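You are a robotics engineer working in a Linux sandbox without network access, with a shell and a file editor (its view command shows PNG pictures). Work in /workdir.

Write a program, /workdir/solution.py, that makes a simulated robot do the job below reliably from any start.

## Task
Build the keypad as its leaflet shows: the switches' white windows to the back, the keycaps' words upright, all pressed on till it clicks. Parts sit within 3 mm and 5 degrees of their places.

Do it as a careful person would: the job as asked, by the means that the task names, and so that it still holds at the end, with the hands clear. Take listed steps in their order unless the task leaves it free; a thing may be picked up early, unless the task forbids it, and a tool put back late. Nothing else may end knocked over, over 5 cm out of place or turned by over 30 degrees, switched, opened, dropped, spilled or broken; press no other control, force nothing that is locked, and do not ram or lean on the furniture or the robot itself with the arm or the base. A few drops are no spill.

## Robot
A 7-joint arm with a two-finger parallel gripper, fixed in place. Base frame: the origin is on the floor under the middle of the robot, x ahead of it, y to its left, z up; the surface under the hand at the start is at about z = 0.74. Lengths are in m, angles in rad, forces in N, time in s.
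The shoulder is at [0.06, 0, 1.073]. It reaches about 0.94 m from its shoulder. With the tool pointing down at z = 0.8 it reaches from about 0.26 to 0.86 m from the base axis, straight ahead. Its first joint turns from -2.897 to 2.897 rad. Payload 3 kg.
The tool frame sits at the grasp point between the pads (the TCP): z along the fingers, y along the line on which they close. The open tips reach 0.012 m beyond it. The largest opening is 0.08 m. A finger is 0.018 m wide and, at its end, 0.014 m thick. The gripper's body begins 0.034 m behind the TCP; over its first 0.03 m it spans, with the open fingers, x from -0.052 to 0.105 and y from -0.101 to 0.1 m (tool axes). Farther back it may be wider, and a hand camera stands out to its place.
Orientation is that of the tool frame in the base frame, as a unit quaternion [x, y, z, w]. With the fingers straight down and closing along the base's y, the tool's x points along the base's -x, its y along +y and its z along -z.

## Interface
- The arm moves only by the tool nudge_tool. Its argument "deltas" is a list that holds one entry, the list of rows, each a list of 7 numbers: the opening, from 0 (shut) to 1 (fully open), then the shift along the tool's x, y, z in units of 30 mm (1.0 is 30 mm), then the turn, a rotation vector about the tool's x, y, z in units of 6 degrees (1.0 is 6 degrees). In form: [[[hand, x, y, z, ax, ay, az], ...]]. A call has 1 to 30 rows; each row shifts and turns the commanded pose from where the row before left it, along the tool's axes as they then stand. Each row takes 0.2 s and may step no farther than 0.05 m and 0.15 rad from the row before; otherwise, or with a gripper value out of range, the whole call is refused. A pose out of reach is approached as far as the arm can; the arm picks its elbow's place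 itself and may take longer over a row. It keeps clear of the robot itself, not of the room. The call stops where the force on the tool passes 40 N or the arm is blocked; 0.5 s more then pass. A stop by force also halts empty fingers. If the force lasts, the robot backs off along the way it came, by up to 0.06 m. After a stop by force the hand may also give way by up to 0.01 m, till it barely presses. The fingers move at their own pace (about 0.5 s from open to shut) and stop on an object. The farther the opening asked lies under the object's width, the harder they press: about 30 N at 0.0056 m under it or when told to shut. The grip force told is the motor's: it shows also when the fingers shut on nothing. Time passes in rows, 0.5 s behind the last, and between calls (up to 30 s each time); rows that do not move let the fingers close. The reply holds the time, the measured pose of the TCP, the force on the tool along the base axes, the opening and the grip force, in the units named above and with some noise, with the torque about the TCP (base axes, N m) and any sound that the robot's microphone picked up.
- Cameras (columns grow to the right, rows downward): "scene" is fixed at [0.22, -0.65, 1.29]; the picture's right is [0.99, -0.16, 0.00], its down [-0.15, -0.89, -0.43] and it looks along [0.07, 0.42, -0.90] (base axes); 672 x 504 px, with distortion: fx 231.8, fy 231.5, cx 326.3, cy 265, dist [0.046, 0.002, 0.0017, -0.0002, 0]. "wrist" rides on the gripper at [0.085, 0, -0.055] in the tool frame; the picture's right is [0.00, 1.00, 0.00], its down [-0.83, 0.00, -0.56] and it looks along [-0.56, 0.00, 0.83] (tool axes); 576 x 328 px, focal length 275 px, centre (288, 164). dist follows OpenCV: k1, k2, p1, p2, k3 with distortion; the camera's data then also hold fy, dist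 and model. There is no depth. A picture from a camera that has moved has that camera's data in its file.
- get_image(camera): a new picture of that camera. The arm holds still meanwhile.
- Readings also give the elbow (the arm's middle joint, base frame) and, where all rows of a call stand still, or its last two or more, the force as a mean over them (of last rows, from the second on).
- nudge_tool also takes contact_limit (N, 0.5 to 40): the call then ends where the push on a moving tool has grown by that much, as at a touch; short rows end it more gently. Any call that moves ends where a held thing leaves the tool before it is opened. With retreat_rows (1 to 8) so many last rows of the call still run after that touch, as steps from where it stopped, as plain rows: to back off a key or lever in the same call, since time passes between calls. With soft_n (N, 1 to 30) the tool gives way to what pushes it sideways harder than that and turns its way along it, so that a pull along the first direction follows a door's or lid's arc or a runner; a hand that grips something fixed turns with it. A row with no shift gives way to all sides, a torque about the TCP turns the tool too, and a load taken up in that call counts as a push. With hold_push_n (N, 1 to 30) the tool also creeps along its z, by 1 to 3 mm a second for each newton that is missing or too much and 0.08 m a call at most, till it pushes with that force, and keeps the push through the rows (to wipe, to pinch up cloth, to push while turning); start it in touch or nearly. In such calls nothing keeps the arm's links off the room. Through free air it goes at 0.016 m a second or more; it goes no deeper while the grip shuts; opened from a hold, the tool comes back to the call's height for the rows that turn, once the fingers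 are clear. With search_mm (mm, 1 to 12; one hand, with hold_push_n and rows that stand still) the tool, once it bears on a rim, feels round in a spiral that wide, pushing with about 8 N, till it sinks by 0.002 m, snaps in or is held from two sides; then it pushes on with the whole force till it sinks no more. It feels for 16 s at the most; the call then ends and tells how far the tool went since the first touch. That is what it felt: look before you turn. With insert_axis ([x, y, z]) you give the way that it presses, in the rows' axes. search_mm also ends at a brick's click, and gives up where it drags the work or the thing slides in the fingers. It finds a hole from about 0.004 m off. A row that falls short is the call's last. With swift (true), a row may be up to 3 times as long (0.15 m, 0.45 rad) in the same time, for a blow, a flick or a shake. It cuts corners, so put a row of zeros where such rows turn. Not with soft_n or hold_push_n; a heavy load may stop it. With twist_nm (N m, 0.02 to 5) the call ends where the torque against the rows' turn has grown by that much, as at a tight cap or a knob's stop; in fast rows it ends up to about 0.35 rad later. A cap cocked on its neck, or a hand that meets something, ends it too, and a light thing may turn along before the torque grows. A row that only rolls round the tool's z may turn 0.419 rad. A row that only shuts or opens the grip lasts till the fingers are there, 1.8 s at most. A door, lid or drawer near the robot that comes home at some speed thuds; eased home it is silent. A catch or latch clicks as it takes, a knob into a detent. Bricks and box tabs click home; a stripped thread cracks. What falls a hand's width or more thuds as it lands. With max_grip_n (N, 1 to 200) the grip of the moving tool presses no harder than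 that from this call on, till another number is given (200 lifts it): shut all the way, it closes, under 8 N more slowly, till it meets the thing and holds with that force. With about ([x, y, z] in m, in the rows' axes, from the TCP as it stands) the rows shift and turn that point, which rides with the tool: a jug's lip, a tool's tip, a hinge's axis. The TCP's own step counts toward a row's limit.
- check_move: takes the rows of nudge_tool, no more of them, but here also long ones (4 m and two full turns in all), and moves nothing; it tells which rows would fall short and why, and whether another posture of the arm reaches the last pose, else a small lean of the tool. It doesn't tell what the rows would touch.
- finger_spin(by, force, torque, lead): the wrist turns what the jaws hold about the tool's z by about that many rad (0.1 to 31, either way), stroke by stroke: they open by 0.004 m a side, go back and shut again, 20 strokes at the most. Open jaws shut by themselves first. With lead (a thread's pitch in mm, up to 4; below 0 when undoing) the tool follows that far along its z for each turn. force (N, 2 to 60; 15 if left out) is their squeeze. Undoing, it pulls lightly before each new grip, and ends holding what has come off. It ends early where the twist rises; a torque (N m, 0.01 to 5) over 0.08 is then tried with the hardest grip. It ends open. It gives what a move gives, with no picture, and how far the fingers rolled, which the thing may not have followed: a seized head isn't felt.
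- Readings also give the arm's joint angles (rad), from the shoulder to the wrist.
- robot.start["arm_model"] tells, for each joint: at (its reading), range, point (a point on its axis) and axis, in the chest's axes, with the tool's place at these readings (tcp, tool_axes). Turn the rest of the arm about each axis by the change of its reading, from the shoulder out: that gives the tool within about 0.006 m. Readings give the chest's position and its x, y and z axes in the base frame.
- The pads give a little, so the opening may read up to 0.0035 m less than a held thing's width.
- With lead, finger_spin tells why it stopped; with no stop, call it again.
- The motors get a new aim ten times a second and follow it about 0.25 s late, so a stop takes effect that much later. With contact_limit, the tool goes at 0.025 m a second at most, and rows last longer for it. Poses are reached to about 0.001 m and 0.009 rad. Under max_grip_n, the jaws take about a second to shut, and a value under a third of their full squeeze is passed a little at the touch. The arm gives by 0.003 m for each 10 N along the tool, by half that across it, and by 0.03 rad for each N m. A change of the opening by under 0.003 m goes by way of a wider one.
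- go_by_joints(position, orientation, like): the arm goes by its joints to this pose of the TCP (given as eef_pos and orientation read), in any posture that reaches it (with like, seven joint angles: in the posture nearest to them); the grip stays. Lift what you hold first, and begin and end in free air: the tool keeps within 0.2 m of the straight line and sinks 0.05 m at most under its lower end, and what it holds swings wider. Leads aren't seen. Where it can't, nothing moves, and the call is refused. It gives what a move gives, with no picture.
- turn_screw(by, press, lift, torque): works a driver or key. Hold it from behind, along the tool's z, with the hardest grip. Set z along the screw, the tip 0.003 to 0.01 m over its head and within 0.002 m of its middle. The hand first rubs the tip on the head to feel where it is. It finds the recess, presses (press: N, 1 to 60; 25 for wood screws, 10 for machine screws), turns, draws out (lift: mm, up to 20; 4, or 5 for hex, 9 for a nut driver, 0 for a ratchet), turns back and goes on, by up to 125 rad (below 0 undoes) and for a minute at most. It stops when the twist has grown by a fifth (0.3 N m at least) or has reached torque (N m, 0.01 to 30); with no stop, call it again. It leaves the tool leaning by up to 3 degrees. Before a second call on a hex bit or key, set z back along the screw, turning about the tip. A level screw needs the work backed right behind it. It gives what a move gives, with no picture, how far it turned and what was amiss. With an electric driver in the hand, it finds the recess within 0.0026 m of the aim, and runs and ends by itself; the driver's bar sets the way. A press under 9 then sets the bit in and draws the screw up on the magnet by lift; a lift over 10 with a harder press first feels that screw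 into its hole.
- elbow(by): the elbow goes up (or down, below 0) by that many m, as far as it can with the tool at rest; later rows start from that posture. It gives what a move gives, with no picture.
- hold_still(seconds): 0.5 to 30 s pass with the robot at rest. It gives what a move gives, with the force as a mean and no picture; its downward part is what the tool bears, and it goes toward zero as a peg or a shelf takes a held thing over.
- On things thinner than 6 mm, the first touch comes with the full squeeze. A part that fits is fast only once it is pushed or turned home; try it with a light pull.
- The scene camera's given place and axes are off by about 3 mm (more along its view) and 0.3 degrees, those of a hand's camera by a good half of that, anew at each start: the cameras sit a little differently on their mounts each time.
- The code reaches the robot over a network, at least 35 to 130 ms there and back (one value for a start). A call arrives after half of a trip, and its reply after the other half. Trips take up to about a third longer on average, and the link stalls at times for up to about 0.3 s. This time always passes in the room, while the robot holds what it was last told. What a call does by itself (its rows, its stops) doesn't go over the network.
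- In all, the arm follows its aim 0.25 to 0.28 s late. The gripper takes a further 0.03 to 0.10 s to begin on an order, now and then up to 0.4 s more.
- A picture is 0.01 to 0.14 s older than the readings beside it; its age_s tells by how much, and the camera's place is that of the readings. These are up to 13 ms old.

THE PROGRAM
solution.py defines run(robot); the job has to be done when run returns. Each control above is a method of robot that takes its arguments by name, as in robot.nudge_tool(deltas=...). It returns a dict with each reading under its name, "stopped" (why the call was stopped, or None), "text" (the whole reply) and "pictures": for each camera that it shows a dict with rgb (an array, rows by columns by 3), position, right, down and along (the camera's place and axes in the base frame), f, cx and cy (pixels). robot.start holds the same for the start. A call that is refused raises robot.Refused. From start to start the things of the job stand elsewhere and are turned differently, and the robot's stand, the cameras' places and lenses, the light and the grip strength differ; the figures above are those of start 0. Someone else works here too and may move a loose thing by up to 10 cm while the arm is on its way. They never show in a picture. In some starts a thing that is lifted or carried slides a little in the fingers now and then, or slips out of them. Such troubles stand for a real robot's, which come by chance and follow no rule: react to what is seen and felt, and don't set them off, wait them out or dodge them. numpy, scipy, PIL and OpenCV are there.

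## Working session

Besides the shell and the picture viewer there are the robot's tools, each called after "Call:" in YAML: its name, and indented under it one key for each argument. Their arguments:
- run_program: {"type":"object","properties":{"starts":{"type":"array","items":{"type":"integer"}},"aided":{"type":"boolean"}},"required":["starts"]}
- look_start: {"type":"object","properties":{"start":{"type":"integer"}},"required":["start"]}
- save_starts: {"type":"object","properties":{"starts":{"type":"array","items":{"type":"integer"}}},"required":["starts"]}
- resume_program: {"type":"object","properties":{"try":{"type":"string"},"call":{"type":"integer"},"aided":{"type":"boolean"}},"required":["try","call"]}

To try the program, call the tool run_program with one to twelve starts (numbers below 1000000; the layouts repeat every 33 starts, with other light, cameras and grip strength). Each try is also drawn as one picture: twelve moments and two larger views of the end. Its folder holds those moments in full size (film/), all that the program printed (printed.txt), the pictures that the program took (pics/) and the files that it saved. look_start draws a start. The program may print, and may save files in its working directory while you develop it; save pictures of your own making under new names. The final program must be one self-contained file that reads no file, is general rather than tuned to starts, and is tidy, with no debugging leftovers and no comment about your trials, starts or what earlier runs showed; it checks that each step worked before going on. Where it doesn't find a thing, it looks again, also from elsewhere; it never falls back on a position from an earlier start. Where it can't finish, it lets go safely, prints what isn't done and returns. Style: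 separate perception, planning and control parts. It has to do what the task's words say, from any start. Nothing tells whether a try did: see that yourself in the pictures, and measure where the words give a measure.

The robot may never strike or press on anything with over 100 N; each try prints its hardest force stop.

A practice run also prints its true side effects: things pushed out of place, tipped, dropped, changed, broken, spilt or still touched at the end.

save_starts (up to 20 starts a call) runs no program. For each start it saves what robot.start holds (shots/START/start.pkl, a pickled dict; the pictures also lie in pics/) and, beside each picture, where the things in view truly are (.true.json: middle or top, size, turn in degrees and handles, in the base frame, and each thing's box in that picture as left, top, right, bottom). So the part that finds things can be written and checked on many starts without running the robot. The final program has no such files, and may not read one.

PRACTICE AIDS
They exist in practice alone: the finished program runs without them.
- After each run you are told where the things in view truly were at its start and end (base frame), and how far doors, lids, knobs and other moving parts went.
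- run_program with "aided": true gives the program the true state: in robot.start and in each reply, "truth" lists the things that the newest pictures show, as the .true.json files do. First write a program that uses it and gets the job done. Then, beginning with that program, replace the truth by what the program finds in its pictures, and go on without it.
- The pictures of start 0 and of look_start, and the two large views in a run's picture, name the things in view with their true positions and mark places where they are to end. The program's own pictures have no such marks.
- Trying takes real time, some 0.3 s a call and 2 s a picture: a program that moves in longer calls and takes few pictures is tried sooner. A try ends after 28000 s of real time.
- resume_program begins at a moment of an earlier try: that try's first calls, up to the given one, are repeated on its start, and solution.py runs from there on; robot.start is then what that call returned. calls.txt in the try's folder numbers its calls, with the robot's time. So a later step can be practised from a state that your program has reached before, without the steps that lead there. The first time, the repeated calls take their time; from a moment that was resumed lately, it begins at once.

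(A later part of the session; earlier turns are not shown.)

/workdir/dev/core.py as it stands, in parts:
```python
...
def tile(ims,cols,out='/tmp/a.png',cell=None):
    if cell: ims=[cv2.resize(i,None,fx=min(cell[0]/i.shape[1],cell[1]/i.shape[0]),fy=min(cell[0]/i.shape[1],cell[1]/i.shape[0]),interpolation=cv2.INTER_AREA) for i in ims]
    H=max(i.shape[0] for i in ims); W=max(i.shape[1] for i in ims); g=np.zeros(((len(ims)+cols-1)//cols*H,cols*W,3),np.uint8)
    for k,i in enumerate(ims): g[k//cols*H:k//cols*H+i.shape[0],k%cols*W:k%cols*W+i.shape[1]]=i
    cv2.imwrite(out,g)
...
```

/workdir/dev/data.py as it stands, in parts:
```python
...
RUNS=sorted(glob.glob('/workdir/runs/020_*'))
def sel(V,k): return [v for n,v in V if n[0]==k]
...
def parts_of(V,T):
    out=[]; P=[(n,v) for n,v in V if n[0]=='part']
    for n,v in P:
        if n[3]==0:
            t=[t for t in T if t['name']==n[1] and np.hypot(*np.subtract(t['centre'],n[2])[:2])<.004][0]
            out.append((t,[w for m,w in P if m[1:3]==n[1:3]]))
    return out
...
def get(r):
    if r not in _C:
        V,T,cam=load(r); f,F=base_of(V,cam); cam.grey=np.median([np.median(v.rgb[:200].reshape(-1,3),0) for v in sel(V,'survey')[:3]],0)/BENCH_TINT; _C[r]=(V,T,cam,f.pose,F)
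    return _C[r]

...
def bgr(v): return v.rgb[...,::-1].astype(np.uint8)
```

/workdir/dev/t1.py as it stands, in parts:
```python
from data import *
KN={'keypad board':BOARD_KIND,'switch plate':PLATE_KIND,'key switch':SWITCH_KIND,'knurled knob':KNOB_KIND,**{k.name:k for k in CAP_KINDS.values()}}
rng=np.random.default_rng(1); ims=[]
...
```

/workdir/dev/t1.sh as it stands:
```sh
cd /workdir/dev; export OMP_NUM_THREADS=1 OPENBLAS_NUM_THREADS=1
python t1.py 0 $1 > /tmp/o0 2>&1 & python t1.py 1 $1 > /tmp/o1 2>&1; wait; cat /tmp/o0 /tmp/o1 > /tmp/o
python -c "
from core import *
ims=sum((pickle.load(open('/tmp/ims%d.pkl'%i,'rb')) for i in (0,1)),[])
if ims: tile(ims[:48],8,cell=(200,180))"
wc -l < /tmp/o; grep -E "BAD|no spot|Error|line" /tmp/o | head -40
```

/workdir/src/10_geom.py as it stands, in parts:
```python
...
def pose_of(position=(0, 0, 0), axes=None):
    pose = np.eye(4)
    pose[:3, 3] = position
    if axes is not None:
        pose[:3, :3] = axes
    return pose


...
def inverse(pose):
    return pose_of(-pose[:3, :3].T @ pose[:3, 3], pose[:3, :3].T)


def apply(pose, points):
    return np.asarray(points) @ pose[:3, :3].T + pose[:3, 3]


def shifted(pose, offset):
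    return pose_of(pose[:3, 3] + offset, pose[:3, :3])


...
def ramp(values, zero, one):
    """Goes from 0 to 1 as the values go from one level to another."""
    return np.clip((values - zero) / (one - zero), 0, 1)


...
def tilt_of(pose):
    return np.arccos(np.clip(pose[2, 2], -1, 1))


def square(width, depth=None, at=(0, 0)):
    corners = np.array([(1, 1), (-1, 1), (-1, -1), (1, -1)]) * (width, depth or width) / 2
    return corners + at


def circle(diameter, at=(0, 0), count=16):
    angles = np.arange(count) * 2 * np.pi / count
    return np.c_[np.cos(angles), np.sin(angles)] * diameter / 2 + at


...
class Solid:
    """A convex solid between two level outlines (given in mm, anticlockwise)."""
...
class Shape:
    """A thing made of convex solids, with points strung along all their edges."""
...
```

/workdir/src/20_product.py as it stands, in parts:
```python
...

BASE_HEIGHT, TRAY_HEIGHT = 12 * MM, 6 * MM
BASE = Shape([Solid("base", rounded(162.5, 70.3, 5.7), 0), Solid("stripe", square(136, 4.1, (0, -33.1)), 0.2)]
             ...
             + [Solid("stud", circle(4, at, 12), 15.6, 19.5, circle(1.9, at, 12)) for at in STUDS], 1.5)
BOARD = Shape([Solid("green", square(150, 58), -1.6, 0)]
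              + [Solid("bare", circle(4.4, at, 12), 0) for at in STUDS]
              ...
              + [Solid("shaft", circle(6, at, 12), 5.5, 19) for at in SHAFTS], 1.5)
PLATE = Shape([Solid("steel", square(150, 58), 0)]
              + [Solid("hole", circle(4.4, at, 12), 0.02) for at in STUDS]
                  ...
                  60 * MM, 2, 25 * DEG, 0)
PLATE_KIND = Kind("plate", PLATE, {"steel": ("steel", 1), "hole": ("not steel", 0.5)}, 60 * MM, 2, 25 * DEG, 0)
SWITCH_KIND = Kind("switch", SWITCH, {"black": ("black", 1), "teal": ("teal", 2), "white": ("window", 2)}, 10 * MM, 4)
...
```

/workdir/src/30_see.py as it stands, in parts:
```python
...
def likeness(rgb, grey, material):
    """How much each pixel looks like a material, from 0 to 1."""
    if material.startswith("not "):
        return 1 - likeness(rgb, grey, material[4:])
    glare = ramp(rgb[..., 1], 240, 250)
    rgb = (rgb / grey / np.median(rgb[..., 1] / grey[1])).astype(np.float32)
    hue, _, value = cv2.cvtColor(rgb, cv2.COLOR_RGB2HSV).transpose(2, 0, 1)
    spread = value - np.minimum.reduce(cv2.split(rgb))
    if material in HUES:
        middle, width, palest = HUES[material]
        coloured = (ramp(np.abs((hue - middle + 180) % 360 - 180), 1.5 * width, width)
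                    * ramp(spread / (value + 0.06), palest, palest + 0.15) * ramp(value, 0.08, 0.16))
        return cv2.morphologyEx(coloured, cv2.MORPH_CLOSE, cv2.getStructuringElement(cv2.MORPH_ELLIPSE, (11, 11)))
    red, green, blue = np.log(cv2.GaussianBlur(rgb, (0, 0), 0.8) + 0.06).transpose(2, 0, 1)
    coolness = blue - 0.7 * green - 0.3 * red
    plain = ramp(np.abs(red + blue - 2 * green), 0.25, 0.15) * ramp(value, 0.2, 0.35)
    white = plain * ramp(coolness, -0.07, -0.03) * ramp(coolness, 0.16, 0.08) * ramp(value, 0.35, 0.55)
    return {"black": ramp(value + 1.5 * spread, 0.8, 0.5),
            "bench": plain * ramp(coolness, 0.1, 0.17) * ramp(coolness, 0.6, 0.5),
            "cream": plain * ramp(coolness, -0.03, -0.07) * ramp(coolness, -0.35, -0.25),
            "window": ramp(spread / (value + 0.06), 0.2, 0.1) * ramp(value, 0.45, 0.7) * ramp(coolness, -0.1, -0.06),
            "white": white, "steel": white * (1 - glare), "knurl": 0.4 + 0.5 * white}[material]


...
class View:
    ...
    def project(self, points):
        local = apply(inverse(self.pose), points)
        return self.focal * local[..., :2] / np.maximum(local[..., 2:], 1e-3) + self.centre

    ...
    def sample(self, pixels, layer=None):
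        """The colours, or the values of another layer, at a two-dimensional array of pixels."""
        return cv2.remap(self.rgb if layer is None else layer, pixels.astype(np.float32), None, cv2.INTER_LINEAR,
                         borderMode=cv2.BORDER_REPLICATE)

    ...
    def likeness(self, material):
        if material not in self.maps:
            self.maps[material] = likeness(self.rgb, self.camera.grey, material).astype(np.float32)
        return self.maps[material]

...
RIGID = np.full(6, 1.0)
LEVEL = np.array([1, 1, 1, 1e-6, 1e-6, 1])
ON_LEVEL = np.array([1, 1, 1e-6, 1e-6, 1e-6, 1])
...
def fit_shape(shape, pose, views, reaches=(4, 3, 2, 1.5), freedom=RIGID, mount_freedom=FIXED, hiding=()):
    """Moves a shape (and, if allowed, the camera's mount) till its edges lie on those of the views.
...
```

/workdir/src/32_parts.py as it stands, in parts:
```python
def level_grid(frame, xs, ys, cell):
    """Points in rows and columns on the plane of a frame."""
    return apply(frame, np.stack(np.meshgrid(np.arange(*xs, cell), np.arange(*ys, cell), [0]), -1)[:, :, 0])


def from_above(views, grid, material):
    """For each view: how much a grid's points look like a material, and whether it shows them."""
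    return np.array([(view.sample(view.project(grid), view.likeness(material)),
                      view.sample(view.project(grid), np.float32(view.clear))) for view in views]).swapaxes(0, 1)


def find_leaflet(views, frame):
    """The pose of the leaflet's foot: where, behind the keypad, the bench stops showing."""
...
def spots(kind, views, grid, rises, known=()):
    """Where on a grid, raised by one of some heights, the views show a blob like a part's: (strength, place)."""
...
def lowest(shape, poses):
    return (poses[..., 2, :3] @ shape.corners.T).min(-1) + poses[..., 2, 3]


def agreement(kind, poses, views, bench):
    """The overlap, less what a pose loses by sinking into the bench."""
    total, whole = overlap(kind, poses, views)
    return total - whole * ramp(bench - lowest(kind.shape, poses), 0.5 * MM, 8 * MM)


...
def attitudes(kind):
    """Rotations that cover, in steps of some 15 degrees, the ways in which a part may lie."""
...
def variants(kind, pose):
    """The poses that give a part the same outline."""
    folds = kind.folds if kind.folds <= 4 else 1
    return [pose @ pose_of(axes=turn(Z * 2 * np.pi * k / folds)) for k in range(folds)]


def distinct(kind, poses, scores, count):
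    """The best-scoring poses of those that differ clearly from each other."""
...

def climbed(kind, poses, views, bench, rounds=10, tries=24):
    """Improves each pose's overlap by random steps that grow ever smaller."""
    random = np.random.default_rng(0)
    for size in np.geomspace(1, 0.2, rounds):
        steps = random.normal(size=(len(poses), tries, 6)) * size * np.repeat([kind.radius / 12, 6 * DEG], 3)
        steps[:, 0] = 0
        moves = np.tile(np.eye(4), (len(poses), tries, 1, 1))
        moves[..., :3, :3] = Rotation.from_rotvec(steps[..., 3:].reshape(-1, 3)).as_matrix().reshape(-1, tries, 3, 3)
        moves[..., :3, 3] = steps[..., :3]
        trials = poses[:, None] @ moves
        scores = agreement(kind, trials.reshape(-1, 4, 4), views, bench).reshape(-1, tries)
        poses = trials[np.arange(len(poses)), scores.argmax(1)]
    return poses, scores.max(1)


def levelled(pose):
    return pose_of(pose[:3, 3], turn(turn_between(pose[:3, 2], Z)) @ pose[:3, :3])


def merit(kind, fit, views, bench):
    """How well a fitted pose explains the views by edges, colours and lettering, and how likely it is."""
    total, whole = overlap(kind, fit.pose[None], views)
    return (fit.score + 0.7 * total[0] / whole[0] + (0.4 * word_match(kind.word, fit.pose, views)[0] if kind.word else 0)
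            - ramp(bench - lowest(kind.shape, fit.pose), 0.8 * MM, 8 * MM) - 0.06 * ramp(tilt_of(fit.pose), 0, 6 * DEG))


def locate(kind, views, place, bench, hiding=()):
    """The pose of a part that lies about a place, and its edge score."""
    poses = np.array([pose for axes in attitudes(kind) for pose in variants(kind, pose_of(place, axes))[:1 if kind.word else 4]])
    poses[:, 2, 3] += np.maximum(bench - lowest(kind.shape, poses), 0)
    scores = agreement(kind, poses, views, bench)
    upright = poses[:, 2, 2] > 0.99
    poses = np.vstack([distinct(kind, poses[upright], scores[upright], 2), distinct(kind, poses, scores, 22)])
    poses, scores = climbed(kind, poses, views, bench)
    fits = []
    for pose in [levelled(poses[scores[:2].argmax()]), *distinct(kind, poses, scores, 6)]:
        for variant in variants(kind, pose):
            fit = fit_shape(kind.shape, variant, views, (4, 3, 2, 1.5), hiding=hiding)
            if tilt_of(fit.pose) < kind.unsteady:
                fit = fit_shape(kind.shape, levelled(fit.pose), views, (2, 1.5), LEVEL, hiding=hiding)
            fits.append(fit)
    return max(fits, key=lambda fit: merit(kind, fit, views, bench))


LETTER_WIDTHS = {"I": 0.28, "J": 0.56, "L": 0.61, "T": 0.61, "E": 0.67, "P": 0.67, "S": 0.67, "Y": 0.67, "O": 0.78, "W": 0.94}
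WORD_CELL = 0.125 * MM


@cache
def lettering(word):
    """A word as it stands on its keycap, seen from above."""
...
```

View /tmp/a.png

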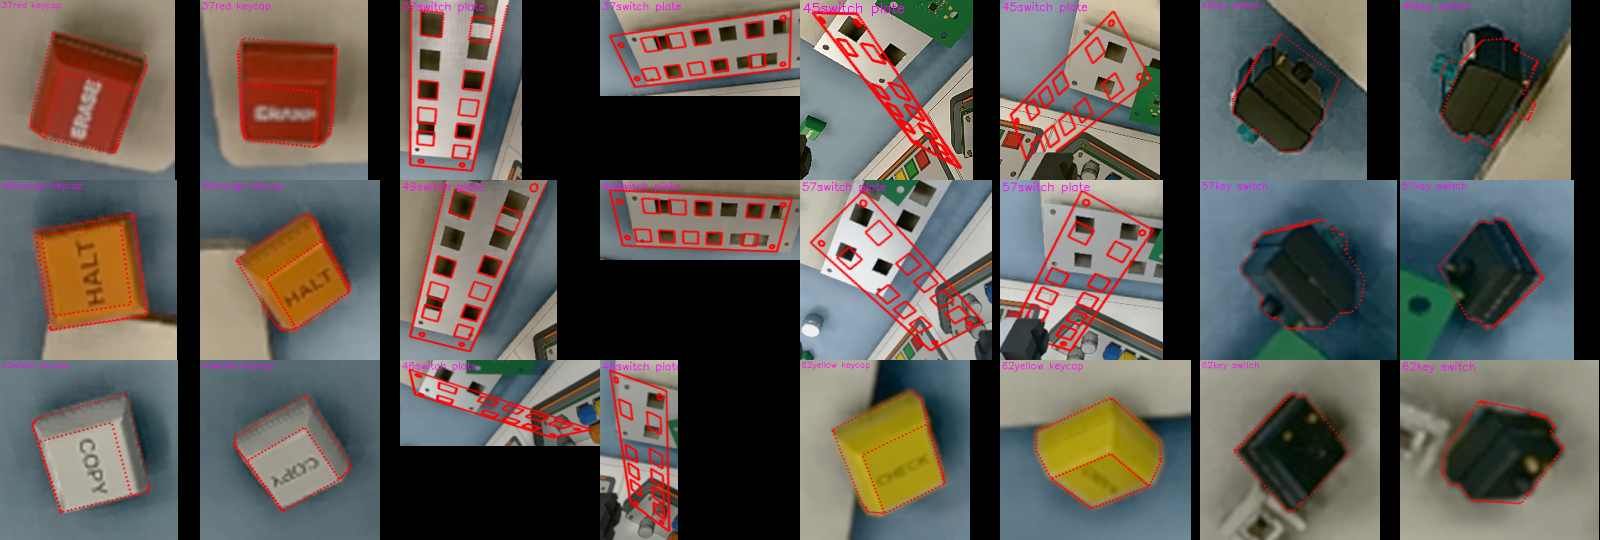

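```bash
cd /workdir && python - <<'E'
import sys; sys.path.insert(0,'/workdir/dev')
from data import *
ims=[]
for r in (RUNS[7],RUNS[9],RUNS[5]):
    V,T,cam,B,F=get(r); vs=sel(V,'survey')[3:]
    grid=level_grid(F,(-.36,.36),(.13,.4),2*MM); b,s=from_above(vs,grid,'bench')
    ims+=[(v.sample(v.project(grid))[::-1,:,::-1]).astype(np.uint8) for v in vs]+[np.repeat((b*s).max(0)[::-1,:,None]*255,3,2).astype(np.uint8)]
for r in (RUNS[0],RUNS[6]):
    V,T,cam,B,F=get(r); vs=[vs for t,vs in parts_of(V,T) if t['name']=='switch plate'][0]
    for v in vs: ims+=[cv2.resize(bgr(v),(360,205)),cv2.resize(np.repeat(v.likeness('steel')[...,None]*255,3,2).astype(np.uint8),(360,205))]
tile(ims,4)
E
```

```text
(no output)
```

View /tmp/a.png

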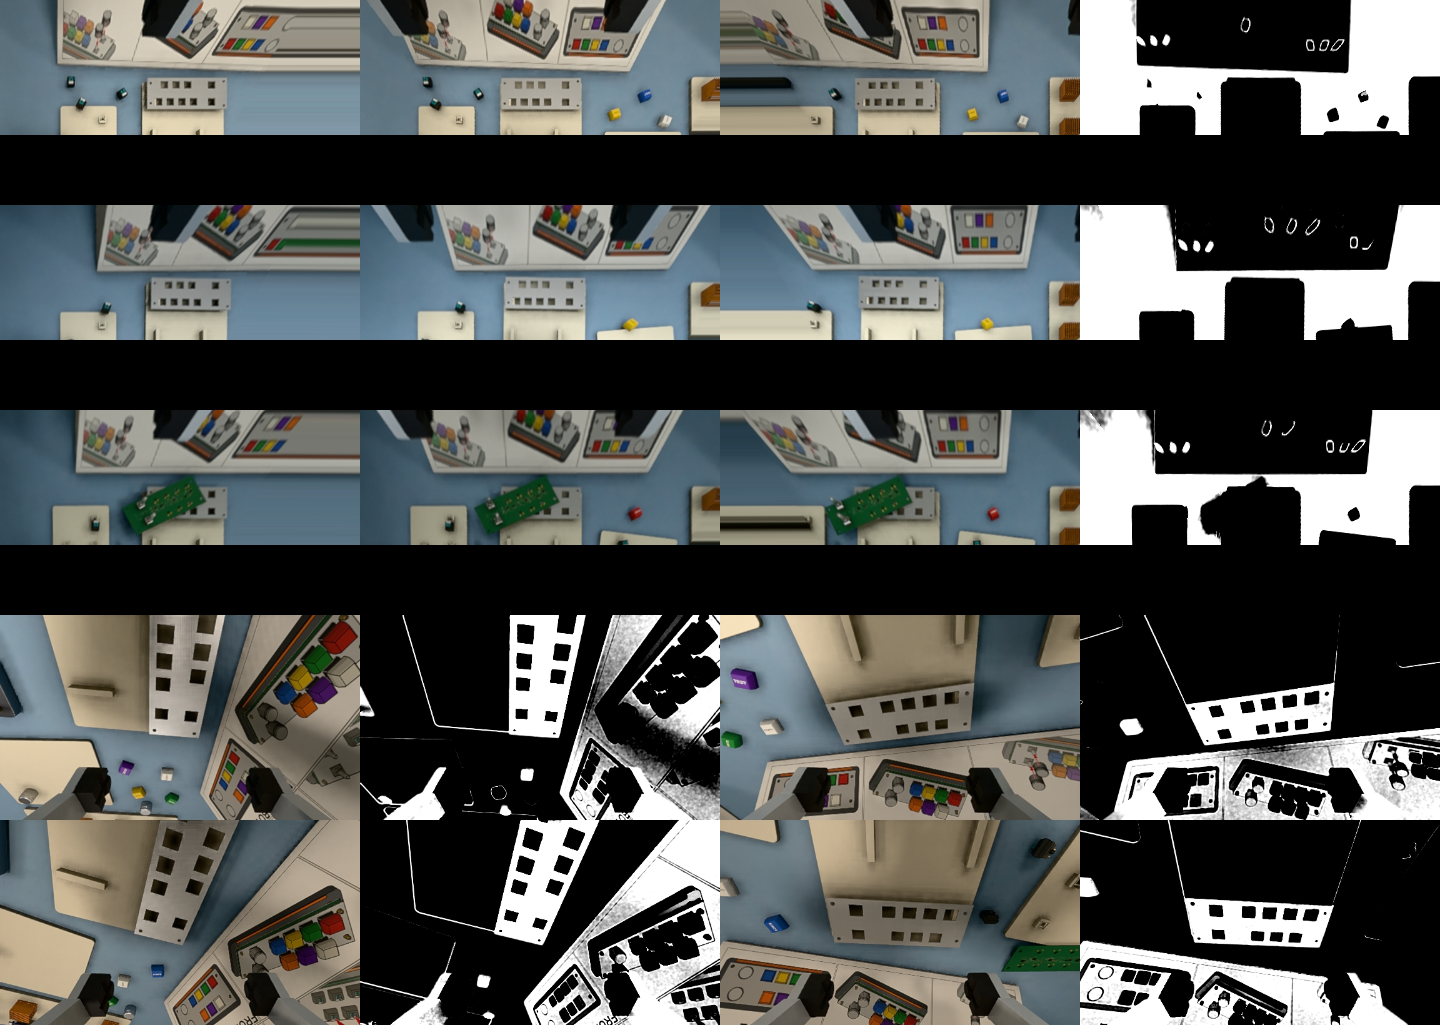

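```bash
cd /workdir && python - <<'E'
s=open('src/20_product.py').read()
s=s.replace('''BOARD = Shape([Solid("green", square(150, 58), -1.6, 0)]''','''BOARD = Shape([Solid("green", square(150, 58), -1.6, 0), Solid("sockets", square(80, 40, (-21, 0)), -5, -1.6)]''')
s=s.replace('''PLATE = Shape([Solid("steel", square(150, 58), 0)]''','''PLATE = Shape([Solid("steel", square(150, 58), 0), Solid("feet", square(130, 40), -5, -4)]''')
s=s.replace('BASE_HEIGHT, TRAY_HEIGHT = 12 * MM, 6 * MM','BASE_HEIGHT, TRAY_HEIGHT, RAIL_HEIGHT = 12 * MM, 6 * MM, 12 * MM')
open('src/20_product.py','w').write(s)
s=open('src/30_see.py').read()
s=s.replace('"black": ramp(value + 1.5 * spread, 0.8, 0.5),','"black": ramp(value + 1.5 * spread, 0.8, 0.5) * ramp(coolness, 0.3, 0.18),')
open('src/30_see.py','w').write(s)
s=open('src/32_parts.py').read()
s=s.replace('def climbed(kind, poses, views, bench, rounds','def climbed(kind, poses, views, bench, freedom, rounds').replace("6)) * size * np.repeat","6)) * size * freedom * np.repeat")
a=s.index('def locate('); b=s.index('LETTER_WIDTHS =')
s=s[:a]+'''def locate(kind, views, place, bench, hiding=()):
    """The pose of a part that lies about a place, and its edge score."""
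    tumbled = np.array([pose for axes in attitudes(kind) for pose in variants(kind, pose_of(place, axes))[:1 if kind.word else 4]])
    tumbled[:, 2, 3] += np.maximum(bench - lowest(kind.shape, tumbled), 0)
    level = tumbled[tumbled[:, 2, 2] > 0.999]
    level[:, 2, 3] -= lowest(kind.shape, level)
    offsets = np.linspace(-0.6, 0.6, 7) * kind.radius
    groups = [(tumbled, RIGID, 22, 5)] + [
        (np.array([shifted(pose, (x, y, bench + floor)) for pose in level for x in offsets for y in offsets]), ON_LEVEL, 2, 1)
        for floor in (0, TRAY_HEIGHT, RAIL_HEIGHT)]
    fits = []
    for poses, freedom, many, few in groups:
        poses = distinct(kind, poses, agreement(kind, poses, views, bench), many)
        for pose in distinct(kind, *climbed(kind, poses, views, bench, freedom), few):
            for variant in variants(kind, pose):
                loose = RIGID if freedom is RIGID or not kind.unsteady else LEVEL
                fit = fit_shape(kind.shape, variant, views, (4, 3, 2, 1.5), loose, hiding=hiding)
                if loose is RIGID and tilt_of(fit.pose) < kind.unsteady:
                    fit = fit_shape(kind.shape, levelled(fit.pose), views, (2, 1.5), LEVEL, hiding=hiding)
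                fits.append(fit)
    return max(fits, key=lambda fit: merit(kind, fit, views, bench))


'''+s[b:]
open('src/32_parts.py','w').write(s)
s=open('src/20_product.py').read()
s=s.replace('''"hole": ("not steel", 0.5)}, 60 * MM, 2, 25 * DEG, 0)''','''"hole": ("not steel", 1)}, 60 * MM, 2, 25 * DEG, 0)''')
open('src/20_product.py','w').write(s)
E
time bash dev/t1.sh; grep -E "board|plate|knob" /tmp/o | grep -v BAD | cut -c1-130; grep keycap /tmp/o | awk '{for(i=1;i<=NF;i++) if($i=="word") print $(i+2),$(i+1),$1,$2}' | sort -n | head -12 | tr '\n' ';'
```

```text
174
45 switch plate   sp 0.28 [ -2. -48.  -8.] e [ 42.  -79.4   1.8] yaw 68 tilt 0 +2 edge 0.18 ov 0.16 word 0.00 0.00  1.9s BAD
57 switch plate   sp 0.38 [-18. -29.  -9.] e [ 24.3 -29.1  -1.4] yaw -46 tilt 3 -1 edge 0.13 ov 0.35 word 0.00 0.00  2.0s BAD
57 key switch     sp 0.49 [ 1. -2.  0.] e [-0.6  0.7  2.1] yaw 50 tilt 118 -24 edge 0.37 ov 0.28 word 0.00 0.00  2.2s BAD
46 switch plate   sp 0.28 [  4. -54.  -8.] e [ 47.2 -59.6  -6.2] yaw -101 tilt 0 +0 edge 0.12 ov 0.15 word 0.00 0.00  1.9s BAD
62 yellow keycap  sp 0.58 [0. 0. 1.] e [ 1.6 -0.5  0.1] yaw -2 tilt 20 +1 edge 0.66 ov 0.96 word 0.93 0.47  1.3s BAD
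62 key switch     sp 0.56 [ 3.  0. -2.] e [ 1.5 -0.1 -1.7] yaw -87 tilt 140 +3 edge 0.64 ov 0.80 word 0.00 0.00  2.2s BAD
37 switch plate   sp 0.36 [ 27. -18.  -6.] e [-0.3 -0.2  0.2] yaw 0 tilt 0 +0 edge 0.84 ov 0.76 word 0.00 0.00  2.0s 
37 keypad board   sp 0.43 [ 2. -8. -7.] e [-0.1 -0.2 -1.1] yaw -0 tilt 1 +0 edge 0.68 ov 0.88 word 0.00 0.00  2.7s 
40 switch plate   sp 0.37 [17. -7. -8.] e [-0.5  0.2  0.1] yaw -0 tilt 0 +0 edge 0.89 ov 0.83 word 0.00 0.00  1.9s 
40 keypad board   sp 0.45 [  6.   1. -19.] e [-0.6  0.2 -0.1] yaw -0 tilt 2 -0 edge 0.84 ov 0.80 word 0.00 0.00  2.3s 
45 keypad board   sp 0.46 [  9.  -8. -20.] e [ 0.7  0.1 -0.3] yaw -0 tilt 1 +0 edge 0.71 ov 0.83 word 0.00 0.00  2.6s 
49 knurled knob   sp 0.54 [ 1. -1.  4.] e [-0.2  0.5 -0.1] yaw 45 tilt 0 +0 edge 0.61 ov 0.69 word 0.00 0.00  0.7s 
49 knurled knob   sp 0.55 [ 2. -1.  6.] e [-0.1  0.1  0.3] yaw 67 tilt 0 +0 edge 0.64 ov 0.56 word 0.00 0.00  0.7s 
49 switch plate   sp 0.36 [ 13. -31. -10.] e [-0.3  0.4 -0.1] yaw -1 tilt 0 +0 edge 0.88 ov 0.78 word 0.00 0.00  1.9s 
49 keypad board   sp 0.42 [  4. -15.  -9.] e [-0.4  0.4 -0.9] yaw -0 tilt 8 -0 edge 0.73 ov 0.82 word 0.00 0.00  2.4s 
57 keypad board   sp 0.45 [ 12. -17. -21.] e [-0.1  0.6 -0.6] yaw -0 tilt 1 +0 edge 0.74 ov 0.91 word 0.00 0.00  2.3s 
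38 knurled knob   sp 0.55 [1. 2. 6.] e [ 0.3  0.5 -0.3] yaw -2 tilt 0 +0 edge 0.61 ov 0.61 word 0.00 0.00  0.7s 
38 switch plate   sp 0.36 [ 21. -12.  -4.] e [ 0.4 -0.3 -0. ] yaw 0 tilt 0 +0 edge 0.91 ov 0.97 word 0.00 0.00  2.0s 
38 keypad board   sp 0.40 [ -8.  10. -15.] e [ 0.5  0.1 -0.5] yaw -0 tilt 15 -0 edge 0.72 ov 0.87 word 0.00 0.00  2.6s 
38 knurled knob   sp 0.55 [1. 2. 4.] e [-0.2  0.4 -0.1] yaw 90 tilt 0 +0 edge 0.63 ov 0.75 word 0.00 0.00  0.7s 
43 switch plate   sp 0.36 [ 24. -17. -10.] e [ 0.4 -0.   0. ] yaw -0 tilt 0 +0 edge 0.89 ov 0.80 word 0.00 0.00  1.9s 
43 keypad board   sp 0.45 [  8.  -6. -20.] e [-0.   0.1 -0.5] yaw -0 tilt 0 +0 edge 0.75 ov 0.86 word 0.00 0.00  2.6s 
46 keypad board   sp 0.45 [ 15. -14. -24.] e [ 0.7 -0.1 -0.7] yaw 0 tilt 3 +1 edge 0.60 ov 0.75 word 0.00 0.00  2.3s 
55 switch plate   sp 0.36 [  8. -28. -10.] e [-0.3 -0.3  0.3] yaw 0 tilt 0 +1 edge 0.90 ov 0.82 word 0.00 0.00  1.9s 
55 keypad board   sp 0.44 [ 2.  0. -8.] e [-0.2  0.1  0.1] yaw 0 tilt 6 -0 edge 0.81 ov 0.72 word 0.00 0.00  2.2s 
62 switch plate   sp 0.37 [  2. -23.  -2.] e [ 1.1  0.3 -0. ] yaw -0 tilt 0 +1 edge 0.78 ov 0.83 word 0.00 0.00  1.9s 
62 keypad board   sp 0.43 [ 4. -3. -7.] e [ 1.  -0.4 -1.1] yaw 0 tilt 1 +0 edge 0.65 ov 0.76 word 0.00 0.00  2.4s 
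0.12 0.87 37 green;0.14 0.84 37 red;0.14 0.91 46 red;0.16 0.87 57 green;0.16 0.90 46 green;0.17 0.79 55 blue;0.17 0.83 37 yellow;0.17 0.86 62 red;0.18 0.82 38 red;0.18 0.82 45 purple;0.18 0.91 46 purple;0.19 0.75 40 white;
real	2m30.785s
user	4m36.461s
sys	0m20.560s
```

View /tmp/a.png

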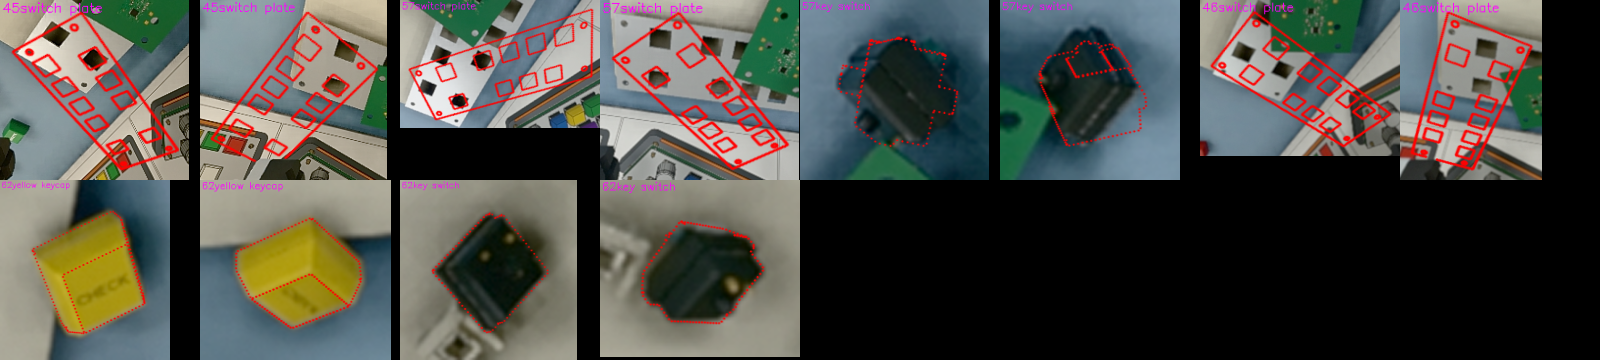

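```bash
cd /workdir && sed -i 's|"black": ramp(value + 1.5 \* spread, 0.8, 0.5) \* ramp(coolness, 0.3, 0.18),|"black": ramp(value + 1.5 * spread + 0.8 * np.maximum(coolness - 0.15, 0), 0.8, 0.5),|' src/30_see.py && bash dev/t1.sh "key s"; grep -v "tilt 0" /tmp/o | grep key | cut -c1-110; cat > dev/t2.py <<'E'
from data import *
for r in RUNS:
    V,T,cam,B,F=get(r); sv=sel(V,'survey'); L=find_leaflet(sv[3:],F); known=[(BASE,B),(LEAFLET,L)]; out=[]; t0=time.time()
    for k,name in [(BOARD_KIND,'keypad board'),(PLATE_KIND,'switch plate'),(SWITCH_KIND,'key switch'),(KNOB_KIND,'white keycap')]+[(k,k.name) for k in list(CAP_KINDS.values())[1:]]:
        sp=spots(k,sv,level_grid(F,(-.48,.36),(-.32,.36),k.radius/5),np.array([6,11,16])*MM,known); tr=np.array([t['centre'] for t in T if t['name']==name])
        d=[np.hypot(*(tr-p)[:,:2].T).min() for s,p in sp]
        if k is BOARD_KIND: known.append((BOARD,locate(k,sv,sp[0][1],.74).pose)); 
        out.append(name[:5]+' '+' '.join('%d%s'%(s*100,'*' if e<k.radius else '') for (s,p),e in list(zip(sp,d))[:len(tr)+(5 if k is KNOB_KIND else 2)]))
    print(r[-2:],' | '.join(out),'%.1f'%(time.time()-t0))
E
cd dev; python t2.py
```

```text
160
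45 key switch     sp 0.56 [1. 2. 0.] e [0.1 1.8 0.6] yaw 171 tilt 90 +19 edge 0.50 ov 0.71 word 0.00 0.00  2.5s BAD
62 yellow keycap  sp 0.58 [ 1. -0. -1.] e [ 1.6 -0.5  0.1] yaw -2 tilt 20 +1 edge 0.66 ov 0.96 word 0.93 0.47  1.6s BAD
62 key switch     sp 0.56 [ 3.  0. -2.] e [ 1.6 -0.1 -1.7] yaw -87 tilt 140 +3 edge 0.65 ov 0.80 word 0.00 0.00  2.4s BAD
37 blue keycap    sp 0.57 [-0. -1.  0.] e [-0.7 -0.3  0.1] yaw -3 tilt 41 -0 edge 0.53 ov 0.90 word 0.73 0.30 
37 key switch     sp 0.52 [-1. -0.  2.] e [ 0.2  0.3 -0.4] yaw 0 tilt 118 -0 edge 0.47 ov 0.69 word 0.00 0.00 
37 keypad board   sp 0.43 [ 2. -9. -7.] e [-0.1 -0.2 -1.1] yaw -0 tilt 1 +0 edge 0.68 ov 0.88 word 0.00 0.00  
40 key switch     sp 0.52 [-0.  1.  0.] e [-0.8 -0.  -0.1] yaw 1 tilt 90 -1 edge 0.75 ov 0.71 word 0.00 0.00  
40 keypad board   sp 0.45 [  3.   7. -19.] e [-0.6  0.2 -0.1] yaw -0 tilt 2 -0 edge 0.84 ov 0.80 word 0.00 0.0
45 purple keycap  sp 0.58 [-0. -1.  1.] e [ 0.4 -0.5  0.2] yaw -1 tilt 26 -1 edge 0.80 ov 0.94 word 0.82 0.18 
45 keypad board   sp 0.46 [ 10. -14. -22.] e [ 0.7  0.1 -0.3] yaw -0 tilt 1 +0 edge 0.71 ov 0.83 word 0.00 0.0
45 key switch     sp 0.56 [1. 2. 0.] e [0.1 1.8 0.6] yaw 171 tilt 90 +19 edge 0.50 ov 0.71 word 0.00 0.00  2.5
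49 orange keycap  sp 0.57 [ 1. -1. -1.] e [ 0.1  0.1 -0.3] yaw -1 tilt 22 +4 edge 0.62 ov 0.95 word 0.89 0.65 
49 key switch     sp 0.53 [ 1.  1. -2.] e [-0.3  0.3 -0.9] yaw 18 tilt 90 -2 edge 0.67 ov 0.80 word 0.00 0.00 
49 keypad board   sp 0.42 [-1. -9. -9.] e [-0.4  0.4 -0.9] yaw -0 tilt 8 -0 edge 0.73 ov 0.82 word 0.00 0.00  
49 key switch     sp 0.55 [ 1. -0.  0.] e [-0.3 -0.4 -0.9] yaw -91 tilt 140 +3 edge 0.75 ov 0.80 word 0.00 0.0
57 yellow keycap  sp 0.57 [-0. -1. -1.] e [-0.3  0.6  0.5] yaw -0 tilt 17 +2 edge 0.75 ov 0.88 word 0.91 0.54 
57 keypad board   sp 0.45 [ 14. -18. -21.] e [-0.1  0.6 -0.6] yaw -0 tilt 1 +0 edge 0.74 ov 0.91 word 0.00 0.0
57 key switch     sp 0.52 [-1.  2.  3.] e [-0.6  0.  -0.7] yaw 0 tilt 33 +1 edge 0.64 ov 0.34 word 0.00 0.00  
57 key switch     sp 0.52 [ 1. -2. -2.] e [-0.8 -0.3 -1.1] yaw -2 tilt 118 -2 edge 0.46 ov 0.53 word 0.00 0.00
57 key switch     sp 0.51 [ 1. -1.  0.] e [-0.2  0.1 -0.4] yaw 180 tilt 140 -3 edge 0.68 ov 0.61 word 0.00 0.0
38 orange keycap  sp 0.57 [1. 1. 0.] e [ 0.  -0.   0.6] yaw -0 tilt 22 -1 edge 0.68 ov 0.87 word 0.84 0.51  1.
38 key switch     sp 0.53 [-0.  2.  0.] e [-0.4  0.5 -0.2] yaw -82 tilt 90 +3 edge 0.68 ov 0.83 word 0.00 0.00
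38 keypad board   sp 0.40 [ -3.   6. -15.] e [ 0.5  0.1 -0.5] yaw -0 tilt 15 -0 edge 0.71 ov 0.87 word 0.00 0.
43 key switch     sp 0.52 [-2.  2.  0.] e [0.1 0.5 0.1] yaw 0 tilt 33 -0 edge 0.80 ov 0.82 word 0.00 0.00  2.0
46 blue keycap    sp 0.58 [0. 0. 0.] e [ 0.  -0.2  0.3] yaw 0 tilt 23 -2 edge 0.60 ov 0.85 word 0.87 0.25  1.3
46 keypad board   sp 0.45 [ 15. -17. -24.] e [ 0.7 -0.1 -0.7] yaw 0 tilt 3 +1 edge 0.60 ov 0.75 word 0.00 0.00
46 key switch     sp 0.53 [2. 0. 0.] e [ 1.  -0.5  0. ] yaw 72 tilt 90 +3 edge 0.51 ov 0.65 word 0.00 0.00  2.
55 red keycap     sp 0.57 [-0.  0.  2.] e [-0.1  0.3  0.3] yaw 1 tilt 27 +2 edge 0.63 ov 0.92 word 0.90 0.19  
55 key switch     sp 0.51 [-1. -0.  1.] e [0.1 0.  0.2] yaw -0 tilt 34 -1 edge 0.64 ov 0.77 word 0.00 0.00  2.
55 keypad board   sp 0.44 [ 3. -1. -8.] e [-0.2  0.1  0.1] yaw 0 tilt 6 -0 edge 0.81 ov 0.72 word 0.00 0.00  2
62 purple keycap  sp 0.57 [ 2. -1. -2.] e [ 0.9 -0.6 -0.9] yaw -1 tilt 21 -1 edge 0.60 ov 0.88 word 0.93 0.21 
62 yellow keycap  sp 0.58 [ 1. -0. -1.] e [ 1.6 -0.5  0.1] yaw -2 tilt 20 +1 edge 0.66 ov 0.96 word 0.93 0.47 
62 key switch     sp 0.54 [-1.  0.  0.] e [ 1.2 -0.3 -0.4] yaw 1 tilt 33 -2 edge 0.64 ov 0.77 word 0.00 0.00  
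62 keypad board   sp 0.43 [-0.  1. -7.] e [ 1.  -0.4 -1.1] yaw 0 tilt 1 +0 edge 0.65 ov 0.76 word 0.00 0.00  2
62 key switch     sp 0.56 [ 3.  0. -2.] e [ 1.6 -0.1 -1.7] yaw -87 tilt 140 +3 edge 0.65 ov 0.80 word 0.00 0.0
37 keypa 41* 6 | switc 37* | key s 53* 52* 51* 49* 47* 46* 39* 8 7 | white 58* 57 52 41 40 38 | purpl 59* | orang 56* 41 40 | red k 59* 15 11 | green 58* | yello 59* | blue  56* 8.2
38 keypa 35* | switc 39* | key s 54* 54* 49* 48* 48* 41* 40* 27 27 | white 59* 57 55 43 39 39 | purpl 59* | orang 55* 43 43 | red k 60* 27 7 | green 54* | yello 54* | blue  57* 10.8
40 keypa 47* 6 | switc 37* | key s 57* 55* 54* 53* 52* 50* 46* 27 20 | white 57* 55 54 40 39 38 | purpl 58* | orang 59* 41 40 | red k 59* 48 48 | green 60* | yello 59* 16 11 | blue  57* 9.6
43 keypa 47* | switc 35* 6 | key s 56* 56* 54* 51* 46* 43* 42* 23 20 | white 59* 53 51 42 38 37 | purpl 58* | orang 60* 43 42 | red k 59* 32 26 | green 57* 8 6 | yello 59* | blue  56* 9.6
45 keypa 45* 6 | switc 26* | key s 55* 55* 54* 51* 49* 44 43* 41 38* | white 57 56* 52 40 38 37 | purpl 59* | orang 60* 40 39 | red k 58* 45 45 | green 56* 18 18 | yello 58* 39 19 | blue  58* 10.9
46 keypa 45* | switc 23 6 | key s 55* 52* 49* 44* 38* 37* 35* 20 16 | white 59* 54 54 41 41 41 | purpl 57* | orang 59* 41 40 | red k 59* | green 59* | yello 59* | blue  54* 10.5
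49 keypa 40* 6 | switc 38* 6 | key s 57* 54* 54* 53* 47* 44* 37* 11 7 | white 58* 55 53 42 41 40 | purpl 57* | orang 58* 40 40 | red k 56* 24 11 | green 58* | yello 58* | blue  59* 10.4
55 keypa 39* | switc 39* 6 | key s 54* 52* 48* 48* 40* 38* 35* 12 9 | white 58* 55 53 42 41 37 | purpl 57* | orang 59* 43 43 | red k 58* 14 7 | green 59* | yello 59* | blue  59* 7.9
57 keypa 46* | switc 39* | key s 52* 52* 45* 44* 43* 37 37* 35* 35 | white 57 56* 54 42 41 40 | purpl 59* | orang 59* 41 41 | red k 55* 12 11 | green 59* | yello 60* | blue  53* 9.0
62 keypa 40* | switc 40* | key s 53* 53* 53* 52* 38* 35* 31* 23 16 | white 56* 54 53 40 39 38 | purpl 56* | orang 57* 42 41 | red k 57* | green 59* | yello 59* | blue  38* 8.5
```

```bash
cd /workdir && cat runs/017_start23/solution.py; tail -n 42 runs/017_start23/printed.txt | cut -c1-170; echo ----; cat runs/018_start23/solution.py | tail -n 32
```

```text
import sys
sys.path.insert(0,'/workdir/dev')
from xp import *
def run(robot):
    robot=Spy(robot); x=Xp(robot); a=x.a
    B,a.camera.mount=pickle.load(open('/workdir/runs/012_start23/state.pkl','rb'))
    a.steps([np.zeros(6)]*2)
    K=B@pose_of((0,0,14.6*MM))
    def plate():
        vs=x.look(B[:3,3],[(.18,90,56),(.18,0,56),(.18,-90,56)]); f=fit_shape(PLATE,K,vs,(4,3,2,1.5)); print('plate',step_between(K,f.pose)*1e3)
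    def poke(at,z,forces):
        T=K@pose_of(np.r_[at,z+12.3]*MM,tool_down(np.pi)); x.go(shifted(T,Z*0.008),0.81); a.settle(shifted(T,Z*0.008))
        x.down(0.012,1.5); print('  touch',at,brief(a,T,np.eye(4)))
        for n in forces: a.steps([np.zeros(6)]*4,hold_push_n=n); print('  push',n,brief(a,T,np.eye(4)))
        a.through([shifted(a.pose,Z*0.02)],stride=0.002)
    plate(); a.set_opening(0)
    poke((29,0),0,(3,6,12)); poke((-54,-16),0,(3,6)); poke((-21,16),0.95+9.25,(2,3,5,8,12)); poke((-43,16),0.95+9.25,(2,3,5,8)); poke((1,16),0.95+9.25,(2,3,5,8)); poke((64,0),0,(3,6,12)); 
    a.set_opening(0.08); plate()
plate [-0.06 -0.19  0.15  5.53 -1.4   2.76]
  down stopped in row 5: the force on the tool  z 779.1 F [-1.0, 0.2, 2.3] T [0.05, 0.01, 0.01] w 0.0 g 20 
  touch (29, 0) [-0.16 -0.27 -0.35] F [-0.2  1.  -2.3] w 0.0 STOP 
  push 3 [ 0.04 -0.56 -0.35] F [-0.4  1.8 -3. ] w 0.0  
  push 6 [ 0.04 -0.56 -0.25] F [-0.6  2.2 -5.8] w 0.0  
  push 12 [ 0.04 -0.56 -0.25] F [ -1.    4.1 -11.8] w 0.0  
  down stopped in row 7: the force on the tool  z 779.1 F [-0.3, 0.0, 0.6] T [-0.04, -0.02, 0.01] w 0.0 g 19 
  touch (-54, -16) [ 0.33  0.52 -0.35] F [-0.   0.3 -0.6] w 0.0 STOP 
  push 3 [ 0.33  0.32 -0.35] F [-0.1  1.  -3.1] w 0.0  
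  push 6 [ 0.33  0.32 -0.25] F [-0.3  1.9 -5.8] w 0.0  
      <<call 41 nudge_tool heard: snap at [0.5762, -0.0831, 0.7906] ['heard']>>
  down stopped in row 5: the force on the tool  z 790.6 F [0.1, 0.7, 0.4] T [-0.01, -0.02, -0.02] w 0.0 g 19 heard: snap
  touch (-21, 16) [-0.46 -0.38 -1.65] F [-0.7 -0.1 -0.4] w 0.0 STOP heard: snap
  push 2 [-0.56 -0.48 -0.75] F [-0.3  0.1 -1.7] w 0.0  
  push 3 [-0.56 -0.48 -0.75] F [-0.1  1.  -3. ] w 0.0  
  push 5 [-0.56 -0.48 -0.75] F [-0.3  0.9 -4.8] w 0.0  
  push 8 [-0.56 -0.48 -0.65] F [-0.5  2.2 -6.9] w 0.0  
  push 12 [-0.56 -0.58 -0.55] F [ -0.8   4.3 -12.1] w 0.0  
  down stopped in row 5: the force on the tool  z 789.7 F [0.0, 0.7, 0.0] T [0.0, 0.0, -0.03] w 0.0 g 20 
  touch (-43, 16) [ 0.14 -0.71 -0.75] F [-0.7 -0.  -0. ] w 0.0 STOP 
  push 2 [ 0.14 -0.81 -0.65] F [-0.7  0.5 -2.3] w 0.0  
  push 3 [ 0.14 -0.81 -0.65] F [ 0.1  0.7 -2.8] w 0.0  
  push 5 [ 0.14 -0.81 -0.65] F [-0.   1.5 -4.8] w 0.0  
  push 8 [ 0.14 -0.91 -0.55] F [-0.4  2.9 -7.9] w 0.0  
  down stopped in row 5: the force on the tool  z 789.8 F [0.1, 0.0, 0.1] T [-0.03, -0.04, 0.02] w 0.0 g 20 
  touch (1, 16) [-0.37  0.76 -0.85] F [ 0.  -0.1 -0.1] w 0.0 STOP 
  push 2 [-0.37  0.66 -0.75] F [-0.5  0.9 -2.3] w 0.0  
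  push 3 [-0.37  0.66 -0.75] F [-0.2  0.5 -2.8] w 0.0  
  push 5 [-0.37  0.66 -0.75] F [-0.4  1.7 -4.8] w 0.0  
  push 8 [-0.37  0.56 -0.65] F [-0.6  2.6 -7.6] w 0.0  
  down stopped in row 6: the force on the tool  z 779.3 F [-0.4, -0.7, 1.1] T [0.02, 0.01, 0.02] w 0.0 g 20 
  touch (64, 0) [-0.56 -0.85 -0.55] F [ 0.7  0.4 -1.1] w 0.0 STOP 
  push 3 [-0.56 -0.85 -0.45] F [-0.3  0.9 -3. ] w 0.0  
  push 6 [-0.56 -0.85 -0.45] F [-0.7  1.4 -5.1] w 0.0  
  push 12 [-0.56 -0.95 -0.35] F [ -1.4   3.6 -11.4] w 0.0  
plate [-0.01 -0.13 -0.07  5.8  -1.13  2.55]
----
import sys
sys.path.insert(0,'/workdir/dev')
from xp import *
def run(robot):
    robot=Spy(robot); x=Xp(robot); a=x.a
    B,a.camera.mount=pickle.load(open('/workdir/runs/012_start23/state.pkl','rb'))
    a.steps([np.zeros(6)]*2)
    K=B@pose_of((-0.05*MM,-0.1*MM,14.3*MM))
    jobs=[(CAP,(0.483,-0.064,0.7455),129,KEYS['orange'],-4.5,(0,0)),(CAP,(0.426,-0.061,0.7455),62,KEYS['purple'],-2.5,(1.0,0)),(CAP,(0.447,-0.144,0.7455),-166,KEYS['white'],1,(0,0)),(KNOB,(0.562,-0.302,0.754),0,SHAFTS[0],0,(0,0)),(KNOB,(0.72,-0.231,0.748),0,SHAFTS[1],0,(1.2,0))]
    for shape,p,yaw,at,tip,off in jobs:
        P=pose_of(p,turn(Z*yaw*DEG)); flip=int(abs(wrapped((yaw-30)*DEG))>np.pi/2); fc=yaw+180*flip
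        a.set_opening(0.03)
        vs=x.look(P[:3,3],[(.15,fc-80 if wrapped((fc-30)*DEG)>0 else fc+80,60),(.15,fc,60)]); f=fit_shape(shape,P,vs,(4,3,2,1.5),np.array([1,1,1e-6,1e-6,1e-6,1 if shape is CAP else 1e-6])); P=f.pose; print(at,fmt(P),'%.2f'%f.score,tip,off)
        G=P@grasp_rel((0,0,12.3+tip),flip); x.go(shifted(G,Z*0.015),0.8); a.through([G],stride=0.005,rest=1); a.settle(G)
        a.set_opening(0,max_grip_n=20); print('  shut',step_between(G,a.pose)[:3]*1e3,short(a.reply))
        rel=inverse(a.pose)@P; rel[1,3]=0; rel[:3,:3]=G[:3,:3].T@P[:3,:3]; rel=x.inhand(shape,rel,HELD)
        a.through([shifted(a.pose,Z*0.03)],stride=0.01)
        top=9.8+5.5 if shape is CAP else 14+8
        T=K@pose_of(np.r_[np.add(at,off),top]*MM); H=T@pose_of(np.r_[0,0,4]*MM)
        x.go(H@inverse(rel),0.84); x.inhand(shape,rel,HELD)
        H=T@pose_of(np.r_[0,0,0.5]*MM); a.through([H@inverse(rel)],stride=0.002,rest=1); a.settle(H@inverse(rel),0.3*MM,10); print('  hover',brief(a,T,rel))
        for k in range(16):
            e=step_between(a.pose,T@inverse(rel))[:2]
            a.steps([np.r_[e*0.5,1*MM,0,0,0],np.zeros(6),np.zeros(6)]); print('   ',brief(a,T,rel))
            if a.force[2]>8 or 'heard' in a.reply: break
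        a.set_opening(0.0186 if shape is CAP else 0.024); print('  open',brief(a,T,rel)); a.through([shifted(a.pose,Z*0.04)]); x.ims.append(draw(x.shot(),shape,T,3,20))
    x.save(6,(250,250))
```

```bash
cd /workdir && python - <<'E'
import sys; sys.path.insert(0,'/workdir/dev')
from data import *
ims=[]
for r in (RUNS[0],RUNS[1],RUNS[4],RUNS[8]):
    V,T,cam,B,F=get(r); vs=sel(V,'survey')
    grid=level_grid(F,(-.9,.6),(-.45,.55),2*MM); b,s=from_above(vs,grid,'bench'); c,s2=from_above(vs,grid+Z*.006,'cream')
    im=np.stack([(b*s).max(0)*200,(c*s2).max(0)*200,s.max(0)*90],-1)[::-1].astype(np.uint8).copy()
    p=apply(inverse(F),(0.06,0,0.74)); p=(int((p[0]+.9)*500),int((.55-p[1])*500))
    for R in (.4,.6,.8): cv2.circle(im,p,int(R*500),(255,255,255),1)
    for x in np.arange(-.8,.6,.1): cv2.line(im,(int((x+.9)*500),0),(int((x+.9)*500),8+8*(abs(x)<.01)),(255,255,255))
    ims.append(im)
tile(ims,2)
E
```

```text
(no output)
```

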